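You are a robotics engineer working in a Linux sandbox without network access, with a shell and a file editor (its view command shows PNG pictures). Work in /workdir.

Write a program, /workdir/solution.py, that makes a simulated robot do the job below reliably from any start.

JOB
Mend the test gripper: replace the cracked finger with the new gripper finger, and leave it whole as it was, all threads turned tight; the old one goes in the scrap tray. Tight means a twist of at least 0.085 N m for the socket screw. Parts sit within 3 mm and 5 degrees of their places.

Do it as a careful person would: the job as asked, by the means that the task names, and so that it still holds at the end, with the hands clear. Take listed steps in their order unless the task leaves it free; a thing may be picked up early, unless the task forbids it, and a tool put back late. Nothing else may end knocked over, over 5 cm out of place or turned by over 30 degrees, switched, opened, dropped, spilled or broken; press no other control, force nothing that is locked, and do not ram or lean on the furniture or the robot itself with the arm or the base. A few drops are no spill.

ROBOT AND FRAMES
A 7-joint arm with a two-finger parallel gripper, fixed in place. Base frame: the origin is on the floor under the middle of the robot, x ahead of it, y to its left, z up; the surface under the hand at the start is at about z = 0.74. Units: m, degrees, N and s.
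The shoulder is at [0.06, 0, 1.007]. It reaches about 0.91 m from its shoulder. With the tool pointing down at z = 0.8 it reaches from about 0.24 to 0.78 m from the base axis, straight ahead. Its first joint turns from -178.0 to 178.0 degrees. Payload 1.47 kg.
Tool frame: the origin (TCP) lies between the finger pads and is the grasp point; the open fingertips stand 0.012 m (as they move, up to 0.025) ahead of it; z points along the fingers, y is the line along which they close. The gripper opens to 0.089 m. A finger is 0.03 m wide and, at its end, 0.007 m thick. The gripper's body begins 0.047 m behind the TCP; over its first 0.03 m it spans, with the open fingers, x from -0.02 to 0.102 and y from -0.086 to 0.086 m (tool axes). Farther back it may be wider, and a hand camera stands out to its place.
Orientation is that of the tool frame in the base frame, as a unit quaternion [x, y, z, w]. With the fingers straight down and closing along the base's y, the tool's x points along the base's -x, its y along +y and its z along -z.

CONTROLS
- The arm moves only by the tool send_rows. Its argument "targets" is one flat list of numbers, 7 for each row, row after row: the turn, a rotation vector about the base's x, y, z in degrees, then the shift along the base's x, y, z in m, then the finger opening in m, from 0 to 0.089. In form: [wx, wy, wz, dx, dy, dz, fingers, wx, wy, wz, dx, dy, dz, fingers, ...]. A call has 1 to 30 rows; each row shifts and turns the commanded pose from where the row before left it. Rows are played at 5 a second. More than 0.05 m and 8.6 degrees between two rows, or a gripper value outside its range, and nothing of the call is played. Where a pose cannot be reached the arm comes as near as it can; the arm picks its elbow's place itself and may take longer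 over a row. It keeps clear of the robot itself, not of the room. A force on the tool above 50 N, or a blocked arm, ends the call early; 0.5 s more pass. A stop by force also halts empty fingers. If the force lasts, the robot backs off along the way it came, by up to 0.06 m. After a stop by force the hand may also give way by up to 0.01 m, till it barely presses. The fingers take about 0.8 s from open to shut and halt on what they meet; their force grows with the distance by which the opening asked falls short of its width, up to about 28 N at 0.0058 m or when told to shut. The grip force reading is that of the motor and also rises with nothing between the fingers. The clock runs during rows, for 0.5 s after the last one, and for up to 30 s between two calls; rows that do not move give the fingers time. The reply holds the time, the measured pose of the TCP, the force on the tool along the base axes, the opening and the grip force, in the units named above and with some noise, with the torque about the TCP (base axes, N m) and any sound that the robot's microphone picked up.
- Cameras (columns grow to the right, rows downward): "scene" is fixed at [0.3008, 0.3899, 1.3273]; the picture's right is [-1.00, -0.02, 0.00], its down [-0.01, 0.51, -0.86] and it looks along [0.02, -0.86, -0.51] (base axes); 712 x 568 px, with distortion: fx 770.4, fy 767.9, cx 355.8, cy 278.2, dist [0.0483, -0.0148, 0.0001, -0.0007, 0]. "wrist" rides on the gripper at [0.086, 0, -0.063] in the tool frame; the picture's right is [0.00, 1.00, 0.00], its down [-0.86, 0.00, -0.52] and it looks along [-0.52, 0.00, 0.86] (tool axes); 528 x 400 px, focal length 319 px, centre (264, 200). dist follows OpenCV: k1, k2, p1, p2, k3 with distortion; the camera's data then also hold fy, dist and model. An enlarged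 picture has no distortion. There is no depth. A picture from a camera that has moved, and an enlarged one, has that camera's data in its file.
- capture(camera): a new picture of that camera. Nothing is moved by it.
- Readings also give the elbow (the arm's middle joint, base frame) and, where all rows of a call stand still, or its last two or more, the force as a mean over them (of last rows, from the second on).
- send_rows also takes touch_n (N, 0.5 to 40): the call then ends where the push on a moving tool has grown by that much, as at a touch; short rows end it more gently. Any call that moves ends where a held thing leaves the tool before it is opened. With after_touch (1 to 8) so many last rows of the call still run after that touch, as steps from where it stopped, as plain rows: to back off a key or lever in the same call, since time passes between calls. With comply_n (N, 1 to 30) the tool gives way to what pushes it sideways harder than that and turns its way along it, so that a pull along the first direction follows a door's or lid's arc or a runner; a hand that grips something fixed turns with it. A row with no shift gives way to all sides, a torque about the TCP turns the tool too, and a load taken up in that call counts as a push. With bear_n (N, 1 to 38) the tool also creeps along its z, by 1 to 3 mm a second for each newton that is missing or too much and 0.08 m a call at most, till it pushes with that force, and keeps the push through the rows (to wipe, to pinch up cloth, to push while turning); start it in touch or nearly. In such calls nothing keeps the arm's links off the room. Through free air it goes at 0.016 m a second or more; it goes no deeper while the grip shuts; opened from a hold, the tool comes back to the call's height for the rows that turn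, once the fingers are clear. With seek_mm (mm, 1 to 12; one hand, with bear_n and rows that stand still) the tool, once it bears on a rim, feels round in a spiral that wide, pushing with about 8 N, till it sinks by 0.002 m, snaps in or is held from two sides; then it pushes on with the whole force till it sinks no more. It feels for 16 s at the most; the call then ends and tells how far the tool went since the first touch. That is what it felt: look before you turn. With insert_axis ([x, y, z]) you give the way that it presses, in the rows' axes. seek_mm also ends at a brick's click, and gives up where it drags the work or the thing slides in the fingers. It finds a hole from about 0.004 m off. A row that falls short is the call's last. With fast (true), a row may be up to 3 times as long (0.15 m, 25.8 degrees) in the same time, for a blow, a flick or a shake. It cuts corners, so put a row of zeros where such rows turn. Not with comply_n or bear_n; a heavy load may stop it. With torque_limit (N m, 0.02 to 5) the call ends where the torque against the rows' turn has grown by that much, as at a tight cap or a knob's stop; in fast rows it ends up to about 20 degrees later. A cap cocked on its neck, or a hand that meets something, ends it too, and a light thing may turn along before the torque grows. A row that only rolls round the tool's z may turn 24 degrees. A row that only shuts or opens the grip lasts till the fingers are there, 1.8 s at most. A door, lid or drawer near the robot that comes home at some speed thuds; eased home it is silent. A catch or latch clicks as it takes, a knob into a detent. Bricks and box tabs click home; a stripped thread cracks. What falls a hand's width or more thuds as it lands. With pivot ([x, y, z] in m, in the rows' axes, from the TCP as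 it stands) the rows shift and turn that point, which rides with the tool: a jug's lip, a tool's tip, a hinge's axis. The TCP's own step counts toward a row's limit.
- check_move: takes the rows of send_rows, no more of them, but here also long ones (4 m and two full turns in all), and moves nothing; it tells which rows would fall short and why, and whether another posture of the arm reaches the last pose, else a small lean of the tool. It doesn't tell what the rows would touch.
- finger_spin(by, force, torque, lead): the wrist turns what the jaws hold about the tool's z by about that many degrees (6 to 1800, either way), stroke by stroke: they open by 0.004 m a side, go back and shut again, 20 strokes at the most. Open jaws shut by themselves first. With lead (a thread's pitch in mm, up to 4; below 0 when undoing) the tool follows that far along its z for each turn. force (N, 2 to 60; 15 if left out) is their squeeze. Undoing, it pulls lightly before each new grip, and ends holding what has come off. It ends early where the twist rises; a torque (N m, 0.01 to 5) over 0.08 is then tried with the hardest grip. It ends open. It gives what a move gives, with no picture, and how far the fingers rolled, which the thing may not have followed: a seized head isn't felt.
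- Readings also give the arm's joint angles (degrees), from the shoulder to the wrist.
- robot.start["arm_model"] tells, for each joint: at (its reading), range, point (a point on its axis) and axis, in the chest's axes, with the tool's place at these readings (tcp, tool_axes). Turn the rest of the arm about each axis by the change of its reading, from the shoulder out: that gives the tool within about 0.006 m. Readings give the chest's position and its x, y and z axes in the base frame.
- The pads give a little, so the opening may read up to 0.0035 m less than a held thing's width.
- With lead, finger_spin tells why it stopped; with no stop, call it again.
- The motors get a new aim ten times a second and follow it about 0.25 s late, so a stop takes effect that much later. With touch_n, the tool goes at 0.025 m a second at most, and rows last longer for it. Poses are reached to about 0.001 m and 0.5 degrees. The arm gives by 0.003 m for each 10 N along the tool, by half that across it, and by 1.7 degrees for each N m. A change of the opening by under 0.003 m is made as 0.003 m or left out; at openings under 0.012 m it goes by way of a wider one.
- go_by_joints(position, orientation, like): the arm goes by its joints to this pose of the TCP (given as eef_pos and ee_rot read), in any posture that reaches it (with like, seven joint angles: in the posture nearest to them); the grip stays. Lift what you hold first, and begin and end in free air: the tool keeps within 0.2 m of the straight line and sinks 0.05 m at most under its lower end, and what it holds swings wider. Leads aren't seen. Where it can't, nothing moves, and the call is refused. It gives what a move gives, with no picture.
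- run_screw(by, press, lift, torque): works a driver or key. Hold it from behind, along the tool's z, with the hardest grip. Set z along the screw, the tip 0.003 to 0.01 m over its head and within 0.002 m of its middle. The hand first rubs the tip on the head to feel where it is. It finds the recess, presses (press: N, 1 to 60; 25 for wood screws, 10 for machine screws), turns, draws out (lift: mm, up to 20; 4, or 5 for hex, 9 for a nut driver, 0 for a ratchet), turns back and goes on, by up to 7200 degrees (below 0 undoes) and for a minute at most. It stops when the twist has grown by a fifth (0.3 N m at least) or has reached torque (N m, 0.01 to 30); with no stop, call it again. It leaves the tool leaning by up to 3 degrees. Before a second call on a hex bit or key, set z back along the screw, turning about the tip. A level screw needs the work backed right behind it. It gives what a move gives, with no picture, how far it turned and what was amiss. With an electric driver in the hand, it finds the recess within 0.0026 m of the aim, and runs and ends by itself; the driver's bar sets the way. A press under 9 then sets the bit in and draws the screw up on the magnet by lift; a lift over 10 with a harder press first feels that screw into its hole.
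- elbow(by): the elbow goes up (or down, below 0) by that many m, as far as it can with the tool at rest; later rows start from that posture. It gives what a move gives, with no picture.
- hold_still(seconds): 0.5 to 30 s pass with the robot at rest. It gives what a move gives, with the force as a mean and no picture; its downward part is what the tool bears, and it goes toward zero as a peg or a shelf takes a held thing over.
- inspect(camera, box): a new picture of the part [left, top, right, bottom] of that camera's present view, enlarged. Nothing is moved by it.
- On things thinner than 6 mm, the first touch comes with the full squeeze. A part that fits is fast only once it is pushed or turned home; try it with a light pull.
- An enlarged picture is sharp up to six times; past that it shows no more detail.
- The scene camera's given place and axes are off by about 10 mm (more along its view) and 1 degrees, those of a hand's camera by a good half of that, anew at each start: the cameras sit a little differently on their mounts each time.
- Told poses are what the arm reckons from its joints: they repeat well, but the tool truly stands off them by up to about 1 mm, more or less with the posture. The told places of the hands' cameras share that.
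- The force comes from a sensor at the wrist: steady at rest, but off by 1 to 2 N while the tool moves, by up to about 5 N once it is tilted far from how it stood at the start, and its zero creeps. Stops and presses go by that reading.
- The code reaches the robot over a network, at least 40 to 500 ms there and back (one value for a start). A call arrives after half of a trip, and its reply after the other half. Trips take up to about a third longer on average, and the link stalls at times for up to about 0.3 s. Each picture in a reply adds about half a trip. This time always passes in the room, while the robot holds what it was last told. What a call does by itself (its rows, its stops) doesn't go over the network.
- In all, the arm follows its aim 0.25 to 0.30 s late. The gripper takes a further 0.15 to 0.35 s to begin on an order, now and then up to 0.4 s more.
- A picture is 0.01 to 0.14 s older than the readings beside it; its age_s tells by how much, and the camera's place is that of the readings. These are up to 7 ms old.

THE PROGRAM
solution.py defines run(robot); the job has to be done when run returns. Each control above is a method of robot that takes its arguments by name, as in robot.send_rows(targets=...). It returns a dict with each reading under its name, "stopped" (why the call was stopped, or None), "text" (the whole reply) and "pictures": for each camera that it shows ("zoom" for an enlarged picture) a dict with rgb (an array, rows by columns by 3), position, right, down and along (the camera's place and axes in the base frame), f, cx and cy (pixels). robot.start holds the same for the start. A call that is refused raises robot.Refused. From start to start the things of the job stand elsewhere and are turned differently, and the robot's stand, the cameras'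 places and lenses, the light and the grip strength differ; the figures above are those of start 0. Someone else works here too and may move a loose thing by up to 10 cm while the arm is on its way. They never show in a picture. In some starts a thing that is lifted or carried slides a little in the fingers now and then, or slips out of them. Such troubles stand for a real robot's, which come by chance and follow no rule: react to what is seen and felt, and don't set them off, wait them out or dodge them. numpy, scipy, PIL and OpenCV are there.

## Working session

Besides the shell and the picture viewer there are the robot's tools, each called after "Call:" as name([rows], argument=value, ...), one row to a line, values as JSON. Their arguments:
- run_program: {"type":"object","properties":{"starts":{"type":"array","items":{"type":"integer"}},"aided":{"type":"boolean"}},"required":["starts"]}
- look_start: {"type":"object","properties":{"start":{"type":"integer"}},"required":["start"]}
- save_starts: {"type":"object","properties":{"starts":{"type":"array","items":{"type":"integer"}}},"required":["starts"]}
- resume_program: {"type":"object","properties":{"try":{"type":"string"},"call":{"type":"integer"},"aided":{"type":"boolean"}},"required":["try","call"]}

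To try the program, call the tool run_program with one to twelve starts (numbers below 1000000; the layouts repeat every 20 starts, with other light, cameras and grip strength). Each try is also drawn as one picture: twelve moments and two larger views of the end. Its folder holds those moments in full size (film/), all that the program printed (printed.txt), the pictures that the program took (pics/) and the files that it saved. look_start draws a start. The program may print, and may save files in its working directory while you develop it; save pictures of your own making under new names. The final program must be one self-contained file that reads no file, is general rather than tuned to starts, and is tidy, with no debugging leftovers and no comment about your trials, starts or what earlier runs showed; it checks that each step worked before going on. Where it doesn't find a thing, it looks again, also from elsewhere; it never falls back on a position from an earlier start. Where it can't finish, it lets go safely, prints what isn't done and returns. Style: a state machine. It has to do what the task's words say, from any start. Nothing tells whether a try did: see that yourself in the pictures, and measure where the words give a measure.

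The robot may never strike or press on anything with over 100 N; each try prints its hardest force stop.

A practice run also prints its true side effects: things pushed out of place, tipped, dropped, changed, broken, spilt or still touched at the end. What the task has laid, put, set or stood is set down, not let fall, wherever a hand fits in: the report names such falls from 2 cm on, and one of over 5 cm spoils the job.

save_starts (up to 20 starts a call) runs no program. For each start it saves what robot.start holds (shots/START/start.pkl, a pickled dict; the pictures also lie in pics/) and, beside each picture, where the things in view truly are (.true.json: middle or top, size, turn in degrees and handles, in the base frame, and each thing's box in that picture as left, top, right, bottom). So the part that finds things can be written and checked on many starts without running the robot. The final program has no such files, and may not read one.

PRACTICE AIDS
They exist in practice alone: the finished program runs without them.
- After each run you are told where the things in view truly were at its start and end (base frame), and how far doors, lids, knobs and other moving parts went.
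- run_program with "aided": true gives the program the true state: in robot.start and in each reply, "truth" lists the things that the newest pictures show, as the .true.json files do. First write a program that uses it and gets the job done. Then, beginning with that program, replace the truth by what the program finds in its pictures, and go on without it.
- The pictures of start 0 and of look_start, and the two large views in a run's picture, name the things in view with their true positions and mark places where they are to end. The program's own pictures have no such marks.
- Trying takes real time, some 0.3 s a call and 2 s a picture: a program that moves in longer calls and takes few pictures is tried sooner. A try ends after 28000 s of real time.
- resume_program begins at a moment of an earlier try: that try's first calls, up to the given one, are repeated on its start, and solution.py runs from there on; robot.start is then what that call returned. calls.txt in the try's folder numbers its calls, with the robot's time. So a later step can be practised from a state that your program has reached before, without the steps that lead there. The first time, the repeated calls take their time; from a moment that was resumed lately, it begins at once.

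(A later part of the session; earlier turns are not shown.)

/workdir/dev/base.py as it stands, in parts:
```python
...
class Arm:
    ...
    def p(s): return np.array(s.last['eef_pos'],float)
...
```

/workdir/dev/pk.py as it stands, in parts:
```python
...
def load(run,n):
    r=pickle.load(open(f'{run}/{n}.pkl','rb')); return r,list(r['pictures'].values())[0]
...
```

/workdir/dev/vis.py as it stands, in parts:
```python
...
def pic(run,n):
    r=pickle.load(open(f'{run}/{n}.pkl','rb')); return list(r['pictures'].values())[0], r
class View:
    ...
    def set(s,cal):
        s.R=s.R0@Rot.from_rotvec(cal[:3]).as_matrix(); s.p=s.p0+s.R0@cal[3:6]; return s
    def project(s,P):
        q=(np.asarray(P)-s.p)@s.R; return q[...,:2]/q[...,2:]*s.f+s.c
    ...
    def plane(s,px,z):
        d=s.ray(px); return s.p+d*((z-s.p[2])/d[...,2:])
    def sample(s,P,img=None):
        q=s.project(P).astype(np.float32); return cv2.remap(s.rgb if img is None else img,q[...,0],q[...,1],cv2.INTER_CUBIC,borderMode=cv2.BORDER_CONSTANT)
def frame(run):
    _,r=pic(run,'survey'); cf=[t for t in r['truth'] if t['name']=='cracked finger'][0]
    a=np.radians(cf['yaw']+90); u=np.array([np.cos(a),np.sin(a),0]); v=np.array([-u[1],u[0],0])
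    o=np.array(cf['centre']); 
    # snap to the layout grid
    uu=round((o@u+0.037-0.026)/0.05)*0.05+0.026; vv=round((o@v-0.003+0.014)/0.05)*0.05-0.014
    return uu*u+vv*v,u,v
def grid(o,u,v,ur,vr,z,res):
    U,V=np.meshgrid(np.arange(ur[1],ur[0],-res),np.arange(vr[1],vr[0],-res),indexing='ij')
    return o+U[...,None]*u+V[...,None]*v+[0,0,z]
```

View /workdir/dev/m.png

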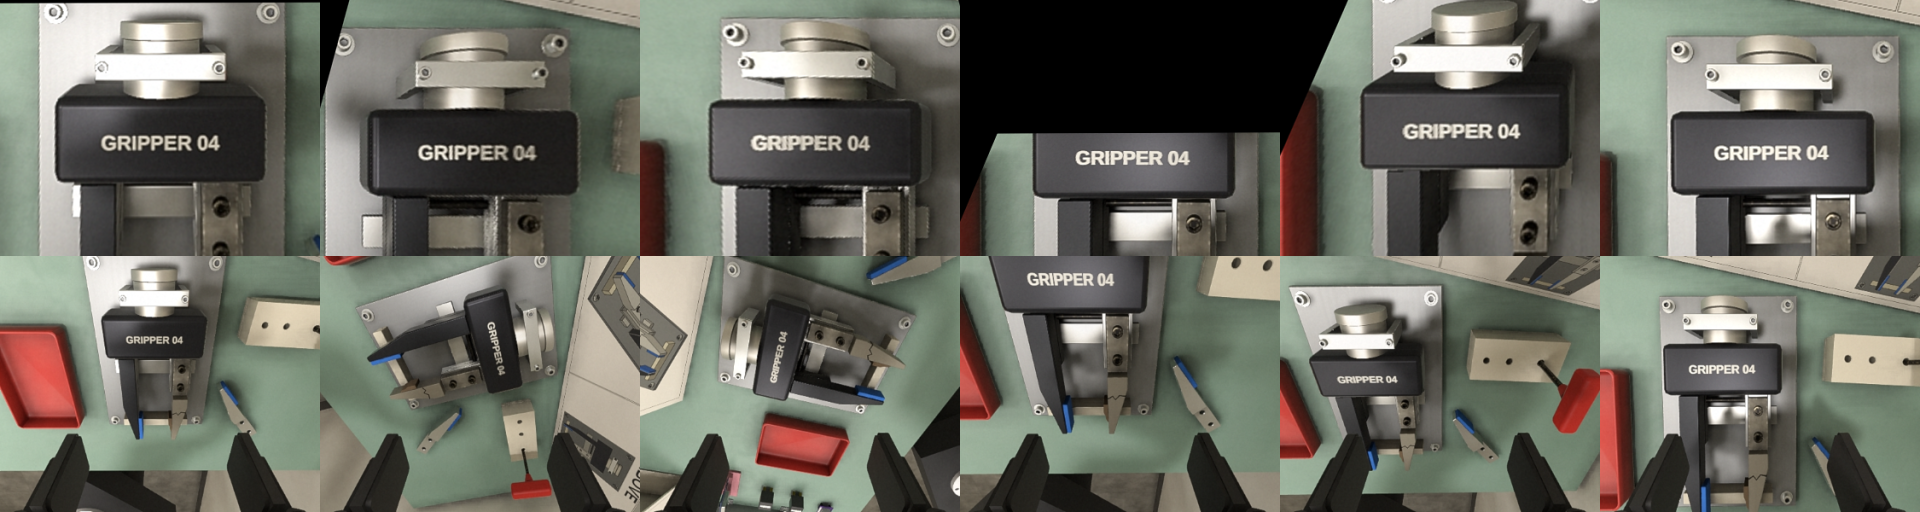

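```bash
cd /workdir/dev; cat >> vis.py <<'EOF'
def letter_patch(vw,c,u,v,z,half=(0.022,0.046),res=0.0003):
    g=grid(c,u,v,(-half[0],half[0]),(-half[1],half[1]),z,res)
    im=cv2.cvtColor(vw.sample(g),cv2.COLOR_RGB2GRAY).astype(np.float32)
    return cv2.GaussianBlur(im,(0,0),1.5),g
def calibrate(pics,o,u,v,z0=0.81,zprior=None,usef=False,verbose=False):
    cal=np.zeros(6); z=z0; c=o+0.053*u+0.035*v; V=[View(p) for p in pics]; f0=[w.f for w in V]; ex=np.zeros(2)
    for it in range(3):
        for w in V: w.set(cal)
        ref,g=letter_patch(V[0],c,u,v,z)
        # centre on the lettering
        hp=np.clip(ref-cv2.GaussianBlur(ref,(0,0),8),0,None); s=cv2.boxFilter(hp,-1,(190,26)); s[:40]=s[-40:]=0; s[:,:110]=s[:,-110:]=0
        iy,ix=np.unravel_index(s.argmax(),s.shape); c=g[iy,ix]*[1,1,0]
        tpl,g=letter_patch(V[0],c,u,v,z,(0.008,0.034)); h,wd=tpl.shape
        pts=np.array([[wd/2+dx,h/2+dy] for dx in(-85,85) for dy in(-10,10)]); obs=[]; cc=[]
        for w in V:
            im,G=letter_patch(w,c,u,v,z); m=cv2.matchTemplate(im,tpl,cv2.TM_CCOEFF_NORMED); loc=cv2.minMaxLoc(m)[3]
            W=np.array([[1,0,loc[0]],[0,1,loc[1]]],np.float32)
            q,W=cv2.findTransformECC(tpl,im,W,cv2.MOTION_AFFINE,(3,60,1e-6),None,1); cc.append(q)
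            xy=pts@W[:,:2].T+W[:,2]; obs.append(w.project(G[0,0]-0.0003*(xy[:,1:]*u+xy[:,:1]*v)))
        P0=V[0].plane(obs[0],z)
        def res(x):
            P=np.column_stack([x[7:15].reshape(4,2),np.full(4,x[6])]); r=[]
            for w,ob,f in zip(V,obs,f0):
                w.f=f*(1+x[15]); w.set(x[:6]); r.append(((w.plane(ob,x[6])-P)[:,:2]*1000).ravel())
            r.append([(x[6]-z0)*1000*(zprior or 0),x[15]*(1 if usef else 1e4)])
            return np.concatenate(r)
        sol=least_squares(res,np.r_[cal,z,P0[:,:2].ravel(),0],x_scale=1e-3); cal=sol.x[:6]; z=sol.x[6]
    r=res(sol.x)[:-2].reshape(len(V),4,2); P=sol.x[7:15].reshape(4,2)
    return cal,z,r,P,cc,sol.x[15]
EOF
cat > t2.py <<'EOF'
from vis import *; import glob
np.set_printoptions(precision=2,suppress=True,linewidth=200)
for run in sorted(glob.glob('/workdir/runs/00[67]_*')):
    o,u,v=frame(run); pics=[pic(run,f'cal{i}')[0] for i in range(6)]
    for usef in (False,):
        cal,z,r,P,cc,df=calibrate(pics,o,u,v,usef=usef); m=P.mean(0)-o[:2]
        print(run[-11:],np.degrees(cal[:3]),cal[3:]*1000,f'z={z*1000:.1f} df={df*100:.2f} cc={min(cc):.2f}',np.sqrt((r**2).mean((1,2))),f'{m@u[:2]*1000:.1f} {m@v[:2]*1000:.1f}')
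EOF
python3 t2.py
```

```text
/006_start1 [-0.82  0.34 -0.47] [ 2.43 -1.31  3.1 ] z=792.2 df=0.00 cc=0.73 [0.18 0.14 0.15 0.5  0.13 0.1 ] 53.1 32.4
006_start12 [ 0.75  0.03 -0.33] [-0.92  0.55 -6.52] z=792.4 df=-0.00 cc=0.95 [0.27 0.17 0.17 0.07 0.05 0.09] 52.7 31.3
/006_start4 [ 0.77  0.46 -0.03] [-3.77 -7.4   3.01] z=791.9 df=0.00 cc=0.97 [0.14 0.07 0.06 0.05 0.08 0.03] 53.6 31.0
/006_start8 [-12.45   5.57  -4.23] [-20.8  -34.66   2.96] z=809.5 df=-0.00 cc=0.47 [2.32 2.1  1.34 2.36 1.92 1.98] 54.7 32.3
007_start17 [-3.09 -0.07 -0.68] [ 3.73 -8.63  8.7 ] z=796.1 df=0.00 cc=0.68 [0.52 0.35 0.48 1.4  0.34 0.41] 53.5 32.8
007_start23 [ 0.02  0.17 -0.1 ] [  3.66  -2.09 -10.18] z=791.1 df=0.00 cc=0.92 [0.16 0.1  0.09 0.1  0.09 0.05] 52.2 32.4
007_start26 [0.46 0.29 0.79] [ 3.73 -1.36 -0.73] z=791.9 df=0.00 cc=0.82 [0.06 0.09 0.07 0.18 0.11 0.1 ] 54.7 36.5
007_start29 [0.47 0.09 0.67] [ 0.7  -0.46 -0.81] z=791.7 df=0.00 cc=0.93 [0.31 0.2  0.19 0.09 0.14 0.17] 52.9 32.5
007_start30 [-0.4   0.83  0.18] [ -0.76  -4.35 -11.25] z=792.8 df=0.00 cc=0.95 [0.06 0.06 0.05 0.07 0.06 0.06] 52.6 31.1
007_start33 [-0.53 -0.04 -0.56] [ 2.29 -2.52  6.85] z=793.5 df=0.00 cc=0.75 [0.25 0.17 0.2  0.84 0.25 0.13] 53.9 32.4
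007_start35 [-0.23  0.44  0.11] [ 0.44 -4.34  2.7 ] z=792.4 df=0.00 cc=0.92 [0.11 0.1  0.1  0.18 0.08 0.04] 52.3 32.4
007_start36 [-12.71   5.9   -4.91] [-22.39 -33.54  -3.52] z=808.3 df=-0.00 cc=0.48 [2.19 2.42 2.35 2.71 2.03 1.98] 54.5 32.9
007_start39 [-0.66 -0.49  0.18] [ 1.38 -3.06  7.65] z=792.8 df=0.00 cc=0.80 [0.08 0.07 0.14 0.33 0.1  0.06] 52.0 32.0
/007_start4 [0.86 0.66 0.06] [-4.66 -7.38  3.4 ] z=791.3 df=0.00 cc=0.97 [0.13 0.12 0.1  0.11 0.19 0.27] 53.4 30.9
```

```bash
cd /workdir/dev; sed -i 's/z0=0.81,/z0=0.792,/; s/c=o+0.053\*u+0.035\*v/c=o+0.053*u+0.032*v/' vis.py; cat > t2.py <<'EOF'
from vis import *; import glob
np.set_printoptions(precision=2,suppress=True,linewidth=200)
out={}
for run in sorted(glob.glob('/workdir/runs/00[67]_*')):
    o,u,v=frame(run); pics=[pic(run,f'cal{i}')[0] for i in (0,1,2,3,4,5)]
    cal,z,r,P,cc,df=calibrate(pics,o,u,v); m=P.mean(0)-o[:2]
    _,z2,r2,_,_,df=calibrate(pics,o,u,v,usef=True)
    print(run[-11:],np.degrees(cal[:3]),cal[3:]*1000,f'z={z*1000:.1f} df={df*100:.2f} cc={min(cc):.2f}',np.sqrt((r**2).mean((1,2))),f'{m@u[:2]*1000:.1f} {m@v[:2]*1000:.1f}')
    out[run]=calibrate(pics,o,u,v,zprior=10)[0]
pickle.dump(out,open('cals.pkl','wb'))
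EOF
python3 t2.py
```

```text
/006_start1 [-0.82  0.34 -0.47] [ 2.43 -1.31  3.1 ] z=792.2 df=1.24 cc=0.73 [0.18 0.14 0.15 0.5  0.13 0.1 ] 53.1 32.4
006_start12 [ 0.76  0.03 -0.33] [-0.92  0.55 -6.52] z=792.4 df=-0.06 cc=0.95 [0.27 0.17 0.17 0.07 0.05 0.09] 52.7 31.3
/006_start4 [ 0.77  0.46 -0.03] [-3.77 -7.4   3.01] z=791.9 df=0.45 cc=0.97 [0.14 0.07 0.06 0.05 0.08 0.03] 53.6 31.0
/006_start8 [-10.14   9.43  -3.85] [-34.83 -27.99   3.53] z=804.6 df=1.16 cc=0.53 [1.8  1.3  0.94 2.52 2.39 3.39] 54.2 32.4
007_start17 [-6.9  10.17 -4.07] [-31.48 -20.13   8.91] z=799.4 df=28.28 cc=0.54 [1.77 0.59 1.28 2.79 2.84 3.37] 53.8 34.1
007_start23 [ 0.02  0.17 -0.1 ] [  3.66  -2.08 -10.18] z=791.1 df=1.05 cc=0.92 [0.16 0.1  0.09 0.1  0.09 0.05] 52.2 32.4
007_start26 [0.46 0.29 0.79] [ 3.73 -1.36 -0.73] z=791.9 df=0.23 cc=0.82 [0.06 0.09 0.07 0.18 0.11 0.1 ] 54.7 36.5
007_start29 [0.47 0.09 0.67] [ 0.7  -0.46 -0.81] z=791.7 df=0.32 cc=0.93 [0.31 0.2  0.19 0.09 0.14 0.17] 52.9 32.5
007_start30 [-0.4   0.83  0.18] [ -0.76  -4.35 -11.25] z=792.8 df=0.47 cc=0.95 [0.06 0.06 0.05 0.07 0.06 0.06] 52.6 31.1
007_start33 [-0.54 -0.04 -0.56] [ 2.29 -2.52  6.84] z=793.5 df=2.62 cc=0.75 [0.25 0.17 0.2  0.84 0.25 0.13] 53.9 32.4
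007_start35 [-0.23  0.44  0.11] [ 0.44 -4.34  2.7 ] z=792.4 df=1.02 cc=0.92 [0.11 0.1  0.1  0.18 0.08 0.04] 52.3 32.4
007_start36 [-10.3   11.31  -4.7 ] [-42.37 -25.94  -2.64] z=803.3 df=-34.70 cc=0.59 [1.97 1.6  2.13 4.26 2.38 3.66] 53.6 33.1
007_start39 [-0.66 -0.49  0.18] [ 1.38 -3.06  7.65] z=792.8 df=1.13 cc=0.80 [0.08 0.07 0.14 0.33 0.1  0.06] 52.0 32.0
/007_start4 [0.86 0.66 0.05] [-4.66 -7.38  3.4 ] z=791.3 df=0.56 cc=0.97 [0.13 0.12 0.1  0.11 0.19 0.27] 53.4 30.9
```

```bash
cd /workdir/dev; sed -i 's/(0,1,2,3,4,5)/(0,1,2,4,5)/' t2.py; python3 t2.py
```

```text
/006_start1 [-0.35  0.37 -0.34] [2.24 0.11 4.18] z=791.7 df=0.66 cc=0.95 [0.16 0.09 0.09 0.02 0.04] 53.2 32.3
006_start12 [ 1.27  0.04 -0.26] [-0.98  2.19 -5.66] z=791.8 df=-0.38 cc=0.96 [0.27 0.16 0.17 0.02 0.08] 52.8 31.3
/006_start4 [1.24 0.37 0.06] [-3.47 -5.97  3.88] z=791.3 df=-0.04 cc=0.97 [0.11 0.06 0.08 0.07 0.05] 53.4 31.0
/006_start8 [-0.15 -0.64  0.01] [-0.39  0.44 13.07] z=793.1 df=-0.55 cc=0.97 [0.11 0.06 0.07 0.02 0.05] 53.4 31.5
007_start17 [-0.65 -1.02  0.06] [ 6.66 -1.54 14.21] z=793.3 df=-3.44 cc=0.96 [0.12 0.13 0.12 0.15 0.18] 53.4 32.4
007_start23 [0.56 0.1  0.03] [ 3.87 -0.32 -9.01] z=790.5 df=1.80 cc=0.95 [0.14 0.1  0.09 0.06 0.05] 52.3 32.1
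007_start26 [0.69 0.31 0.83] [ 3.62 -0.63 -0.29] z=791.6 df=1.27 cc=0.89 [0.06 0.07 0.05 0.1  0.09] 54.7 36.5
007_start29 [1.68 0.04 0.93] [0.77 3.28 1.48] z=790.4 df=1.22 cc=0.95 [0.31 0.17 0.19 0.09 0.12] 53.0 32.5
007_start30 [-0.5   0.66  0.2 ] [ -0.1   -4.66 -11.34] z=792.9 df=1.40 cc=0.95 [0.06 0.04 0.04 0.02 0.05] 52.6 31.1
007_start33 [ 0.66 -0.13 -0.28] [2.46 1.   9.53] z=792.1 df=0.01 cc=0.96 [0.06 0.04 0.04 0.02 0.03] 53.8 32.0
007_start35 [0.12 0.39 0.2 ] [ 0.58 -3.25  3.51] z=792.0 df=1.59 cc=0.96 [0.1  0.08 0.07 0.05 0.04] 52.1 32.4
007_start36 [-0.99 -0.38 -0.27] [-1.01  1.67  7.46] z=793.3 df=0.88 cc=0.97 [0.03 0.02 0.03 0.04 0.04] 52.9 31.3
007_start39 [-0.16 -0.56  0.3 ] [ 1.57 -1.56  8.73] z=792.3 df=1.31 cc=0.97 [0.05 0.04 0.06 0.03 0.05] 52.1 32.0
/007_start4 [1.76 0.97 0.15] [-5.83 -4.66  5.06] z=790.2 df=4.05 cc=0.97 [0.19 0.12 0.12 0.11 0.13] 53.4 30.9
```

```bash
cd /workdir/dev; cat >> vis.py <<'EOF'
def ruled(vw,o,u,v,ur,vr,z,res,step=0.01):
    im=vw.sample(grid(o,u,v,ur,vr,z,res))[:,:,::-1].copy(); ov=im.copy()
    for a in np.arange(np.ceil(ur[0]/step)*step,ur[1],step):
        y=int(round((ur[1]-a)/res)); cv2.line(ov,(0,y),(9999,y),(0,255,255),1); cv2.putText(im,f'{a*1000:.0f}',(0,y+4),0,0.4,(0,0,255),1)
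    for a in np.arange(np.ceil(vr[0]/step)*step,vr[1],step):
        x=int(round((vr[1]-a)/res)); cv2.line(ov,(x,0),(x,9999),(0,255,255),1); cv2.putText(im,f'{a*1000:.0f}',(x-10,10),0,0.4,(0,0,255),1)
    return cv2.addWeighted(im,0.8,ov,0.2,0)
EOF
cat > t3.py <<'EOF'
from vis import *
cals=pickle.load(open('cals.pkl','rb'))
run='/workdir/runs/007_start33'; o,u,v=frame(run); cal=cals[run]
a=ruled(View(pic(run,'cal5')[0],cal),o,u,v,(-0.11,0.14),(-0.06,0.12),0.746,0.00028)
b=ruled(View(pic(run,'cal5')[0],cal),o,u,v,(-0.11,0.14),(-0.04,0.10),0.788,0.00028)
c=ruled(View(pic(run,'cal2')[0],cal),o,u,v,(-0.11,0.14),(-0.06,0.12),0.746,0.00028)
cv2.imwrite('m.png',np.hstack([a,b,c]))
for n in ('cal5','cal2'): w=View(pic(run,n)[0],cal); print((w.p-o)@u,(w.p-o)@v,w.p[2])
EOF
python3 t3.py
```

```text
0.045481349228480406 -0.003246341381028914 0.9573430922891151
0.04886231167768046 -0.04938579873438301 0.9852441272403218
```

View /workdir/dev/m.png

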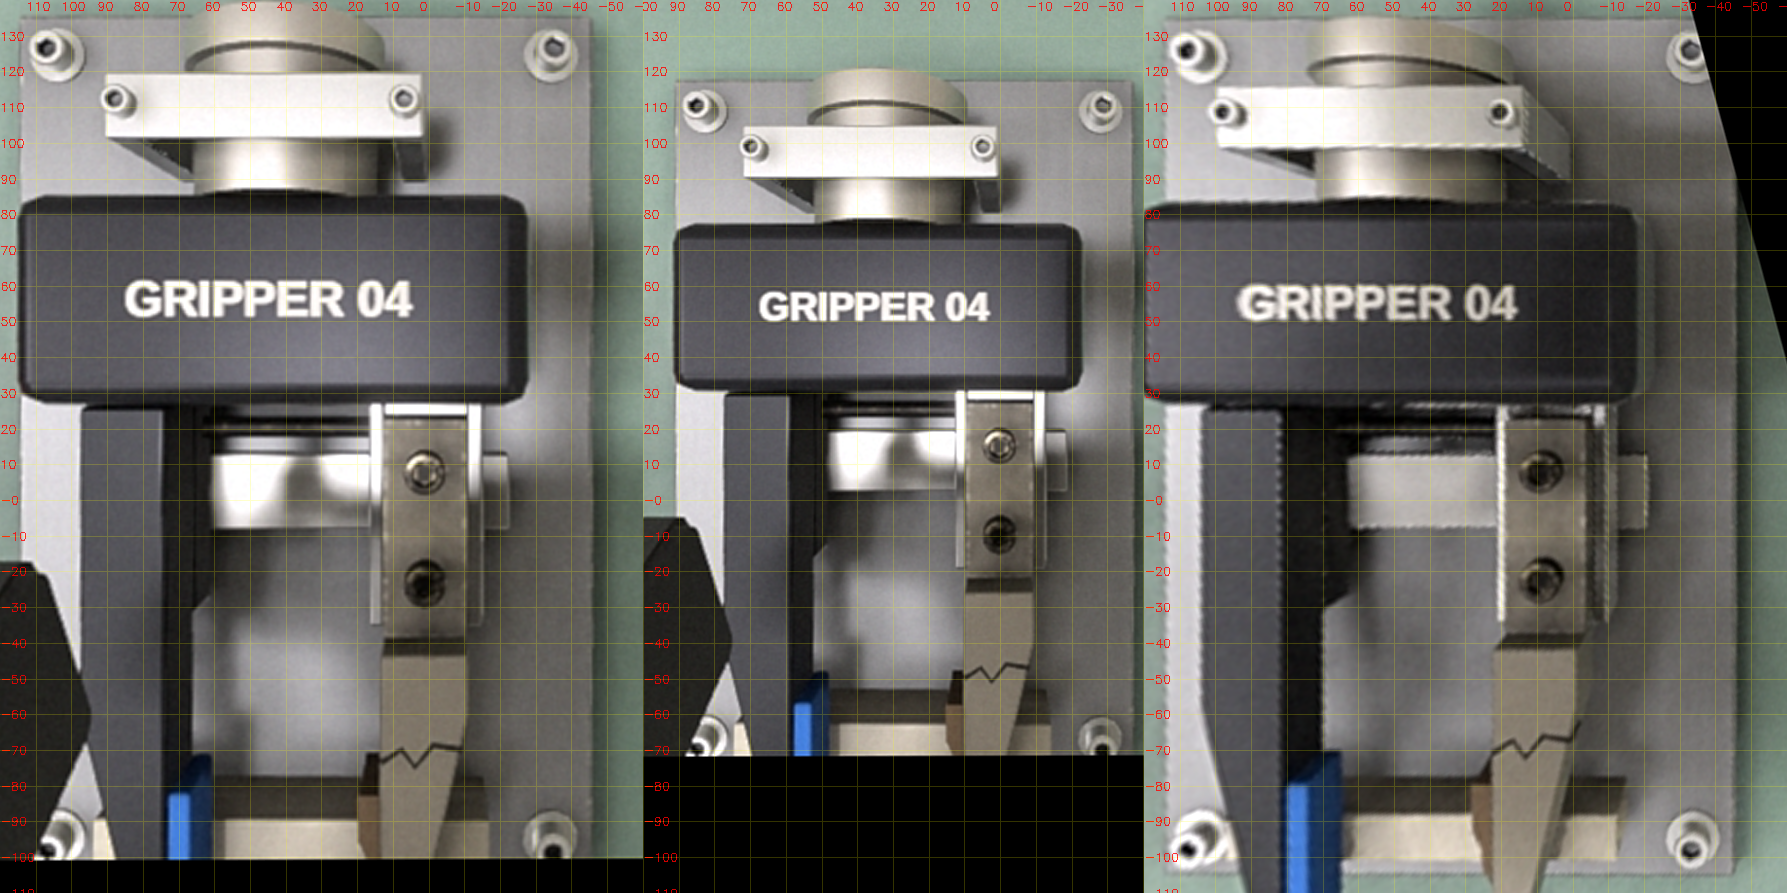

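```bash
cd /workdir
python3 - <<'EOF'
import json
for s in (29,36,4):
    L=[json.loads(l) for l in open(f'/workdir/runs/007_start{s}/log.jsonl')]
    print(s)
    for i,e in enumerate(L[:22]):
        if e['call']=='capture': print('  ',L[i-1]['reply']['joint angles'])
EOF
```

```text
29
   [23.8, -1.0, -1.7, 114.0, 16.0, 42.2, -32.5]
   [30.0, 22.8, 1.0, 93.1, -0.5, 63.6, -13.8]
   [20.5, 23.6, 12.7, 92.8, -5.8, 64.1, -85.5]
   [37.2, 23.3, -7.6, 92.7, 3.3, 64.1, 59.1]
   [24.5, 17.1, 1.8, 109.8, -0.7, 53.1, -18.5]
   [25.8, 34.9, -0.7, 79.4, 0.5, 65.8, -19.9]
   [15.3, 12.8, 12.4, 129.0, 26.5, 13.1, -42.8]
36
   [-19.7, -22.6, -7.8, 134.8, 13.7, 43.5, -35.4]
   [-18.0, 1.3, 1.3, 121.7, -0.1, 56.9, -17.1]
   [-18.2, 1.6, 1.6, 121.5, -0.3, 56.9, -91.3]
   [-15.5, 1.4, -1.3, 121.8, 0.1, 56.6, 58.3]
   [-17.7, -2.8, -5.4, 135.4, -0.1, 47.4, -23.0]
   [-18.0, 13.3, -5.6, 111.6, 1.6, 55.2, -24.2]
   [-13.6, -6.0, -6.1, 150.5, 44.5, 12.2, -62.1]
4
   [-65.3, -2.3, -0.9, 115.6, 15.2, 41.3, -30.7]
   [-58.1, 22.2, 0.6, 94.0, -0.5, 63.7, -12.2]
   [-65.9, 22.7, 9.8, 93.6, -4.3, 64.1, -85.0]
   [-46.1, 23.0, -13.9, 93.7, 5.9, 64.0, 58.5]
   [-58.3, 16.2, -4.2, 111.4, 1.3, 52.3, -18.2]
   [-59.8, 33.8, -4.8, 81.4, 2.8, 64.9, -19.7]
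   [-67.5, 11.7, 6.8, 130.0, 28.8, 13.2, -43.2]
```

```bash
cd /workdir; ls -la . dev runs; cat dev/base.py
```

```text
.:
total 40
drwxr-xr-x  7 agent agent 4096 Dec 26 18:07 .
drwxr-xr-x 22 root  root  4096 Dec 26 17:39 ..
drwxr-xr-x  2 agent agent 4096 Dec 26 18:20 dev
drwxr-xr-x  2 agent agent 4096 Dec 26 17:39 pics
drwxr-xr-x 20 agent agent 4096 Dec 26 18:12 runs
drwxr-xr-x 22 agent agent 4096 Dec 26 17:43 shots
-rw-r--r--  1 agent agent 5037 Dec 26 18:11 solution.py
drwxr-xr-x  3 agent agent 4096 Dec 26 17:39 start0

dev:
total 14048
drwxr-xr-x 2 agent agent    4096 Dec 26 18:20 .
drwxr-xr-x 7 agent agent    4096 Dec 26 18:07 ..
-rw-r--r-- 1 agent agent    2999 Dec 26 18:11 base.py
-rw-r--r-- 1 agent agent    1602 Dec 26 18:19 cals.pkl
-rw-r--r-- 1 agent agent    1653 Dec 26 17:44 ex1.py
-rw-r--r-- 1 agent agent    1274 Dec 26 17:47 ex2.py
-rw-r--r-- 1 agent agent     600 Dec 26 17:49 ex3.py
-rw-r--r-- 1 agent agent    1566 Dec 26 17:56 ex4.py
-rw-r--r-- 1 agent agent    3098 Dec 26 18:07 ex5.py
-rw-r--r-- 1 agent agent    2038 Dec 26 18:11 ex6.py
-rw-r--r-- 1 agent agent    1003 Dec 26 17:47 lay.py
-rw-r--r-- 1 agent agent 2019091 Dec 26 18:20 m.png
-rw-r--r-- 1 agent agent     549 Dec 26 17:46 mont.py
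-rw-r--r-- 1 agent agent     357 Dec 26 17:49 pk.py
-rw-r--r-- 1 agent agent 2630202 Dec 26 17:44 sc0.png
-rw-r--r-- 1 agent agent 2592186 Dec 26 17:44 sc1.png
-rw-r--r-- 1 agent agent 2651678 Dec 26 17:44 sc2.png
-rw-r--r-- 1 agent agent  810936 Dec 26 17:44 sc3.png
-rw-r--r-- 1 agent agent     334 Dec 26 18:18 t1.py
-rw-r--r-- 1 agent agent     600 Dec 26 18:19 t2.py
-rw-r--r-- 1 agent agent     502 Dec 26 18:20 t3.py
-rw-r--r-- 1 agent agent    1498 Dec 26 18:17 tr.py
-rw-r--r-- 1 agent agent    4113 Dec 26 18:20 vis.py
-rw-r--r-- 1 agent agent 3593839 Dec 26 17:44 wr.png

runs:
total 80
drwxr-xr-x 20 agent agent 4096 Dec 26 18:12 .
drwxr-xr-x  7 agent agent 4096 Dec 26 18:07 ..
drwxr-xr-x  4 agent agent 4096 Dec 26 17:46 002_start17
drwxr-xr-x  4 agent agent 4096 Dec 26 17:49 003_start17
drwxr-xr-x  4 agent agent 4096 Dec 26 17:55 004_start17
drwxr-xr-x  4 agent agent 4096 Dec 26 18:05 005_start17
drwxr-xr-x  4 agent agent 4096 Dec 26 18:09 006_start1
drwxr-xr-x  4 agent agent 4096 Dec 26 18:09 006_start12
drwxr-xr-x  4 agent agent 4096 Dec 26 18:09 006_start4
drwxr-xr-x  4 agent agent 4096 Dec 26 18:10 006_start8
drwxr-xr-x  4 agent agent 4096 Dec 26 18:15 007_start17
drwxr-xr-x  4 agent agent 4096 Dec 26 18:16 007_start23
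drwxr-xr-x  4 agent agent 4096 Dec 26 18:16 007_start26
drwxr-xr-x  4 agent agent 4096 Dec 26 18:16 007_start29
drwxr-xr-x  4 agent agent 4096 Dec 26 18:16 007_start30
drwxr-xr-x  4 agent agent 4096 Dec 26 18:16 007_start33
drwxr-xr-x  4 agent agent 4096 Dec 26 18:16 007_start35
drwxr-xr-x  4 agent agent 4096 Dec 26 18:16 007_start36
drwxr-xr-x  4 agent agent 4096 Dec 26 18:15 007_start39
drwxr-xr-x  4 agent agent 4096 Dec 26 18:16 007_start4
import numpy as np, cv2, pickle, time
from scipy.spatial.transform import Rotation as Rot

def down(yaw_deg, pitch_deg=0.0):
    """tool down; yaw = heading of the tool's x; pitch about tool y."""
    a=np.radians(yaw_deg)
    x=np.array([np.cos(a),np.sin(a),0]); z=np.array([0,0,-1.0]); y=np.cross(z,x)
    return np.column_stack([x,y,z])@Rot.from_euler('y',pitch_deg,degrees=True).as_matrix()

class Arm:
    def __init__(s,robot):
        s.r=robot; s.last=robot.start; s.gap=float(min(0.089,robot.start['finger_gap'])); s.n=0
    @property
    def p(s): return np.array(s.last['eef_pos'],float)
    @property
    def R(s): return Rot.from_quat(s.last['ee_rot']).as_matrix()
    def rows(s,rows,**k):
        s.last=s.r.send_rows(targets=[float(v) for r in rows for v in r],**k); return s.last
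    def move(s,p=None,R=None,gap=None,step=0.04,turn=8.0,**k):
        p=s.p if p is None else np.array(p,float); R=s.R if R is None else R
        if gap is not None: s.gap=gap
        d=p-s.p; w=Rot.from_matrix(R@s.R.T).as_rotvec(degrees=True)
        n=int(max(1,np.ceil(np.linalg.norm(d)/step),np.ceil(np.linalg.norm(w)/turn)))
        rows=[[*(w/n),*(d/n),s.gap]]*n
        for i in range(0,n,30):
            s.rows(rows[i:i+30],**k)
            if s.last['stopped']: break
        return s.last
    def shot(s,name,cam='wrist',box=None):
        r=s.r.capture(camera=cam) if box is None else s.r.inspect(camera=cam,box=box)
        pic=list(r['pictures'].values())[0]
        pickle.dump(r,open(name+'.pkl','wb'))
        return r

def like(p,yaw):
    q1=np.degrees(np.arctan2(p[1],p[0]-0.06))
    return [float(q1),0.0,0.0,105.0,0.0,75.0,float((q1-yaw+180)%360-180)]
def jump(a,p,yaw,pitch=0):
    a.last=a.r.go_by_joints(position=[float(x) for x in p],orientation=[float(x) for x in Rot.from_matrix(down(yaw,pitch)).as_quat()],like=like(p,yaw))
    return a.last
def brief(tag,r):
    keep=[l for l in r['text'].split('\n') if not l.startswith(('chest','elbow','joints allow'))]
    print(tag,'|',' | '.join(keep),'| stopped:',r['stopped'])
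def truth(r):
    T={}
    for t in r.get('truth',[]): T.setdefault(t['name'],[]).append(t)
    return T
def tshow(r,names=('socket screw','hex key','cracked finger','gripper finger')):
    for t in r.get('truth',[]):
        if t['name'] in names: print('    T',t['name'],t.get('centre'),t.get('size'),t.get('yaw'),t.get('tilt'),t.get('foot_top_z'))

class Logged:
    """development only: writes every reply to log.jsonl"""
    def __init__(s,robot):
        s._r=robot; s.start=robot.start; s.Refused=robot.Refused; s.f=open('log.jsonl','w'); s.tag=''; s.k=0
    def __getattr__(s,name):
        fn=getattr(s._r,name)
        def call(**k):
            import json
            r=fn(**k); s.k+=1
            d={a:b for a,b in r.items() if a not in('pictures',)}
            s.f.write(json.dumps({'n':s.k,'tag':s.tag,'call':name,'args':k,'reply':d},default=lambda x:np.asarray(x).tolist())+'\n'); s.f.flush()
            return r
        return call
```

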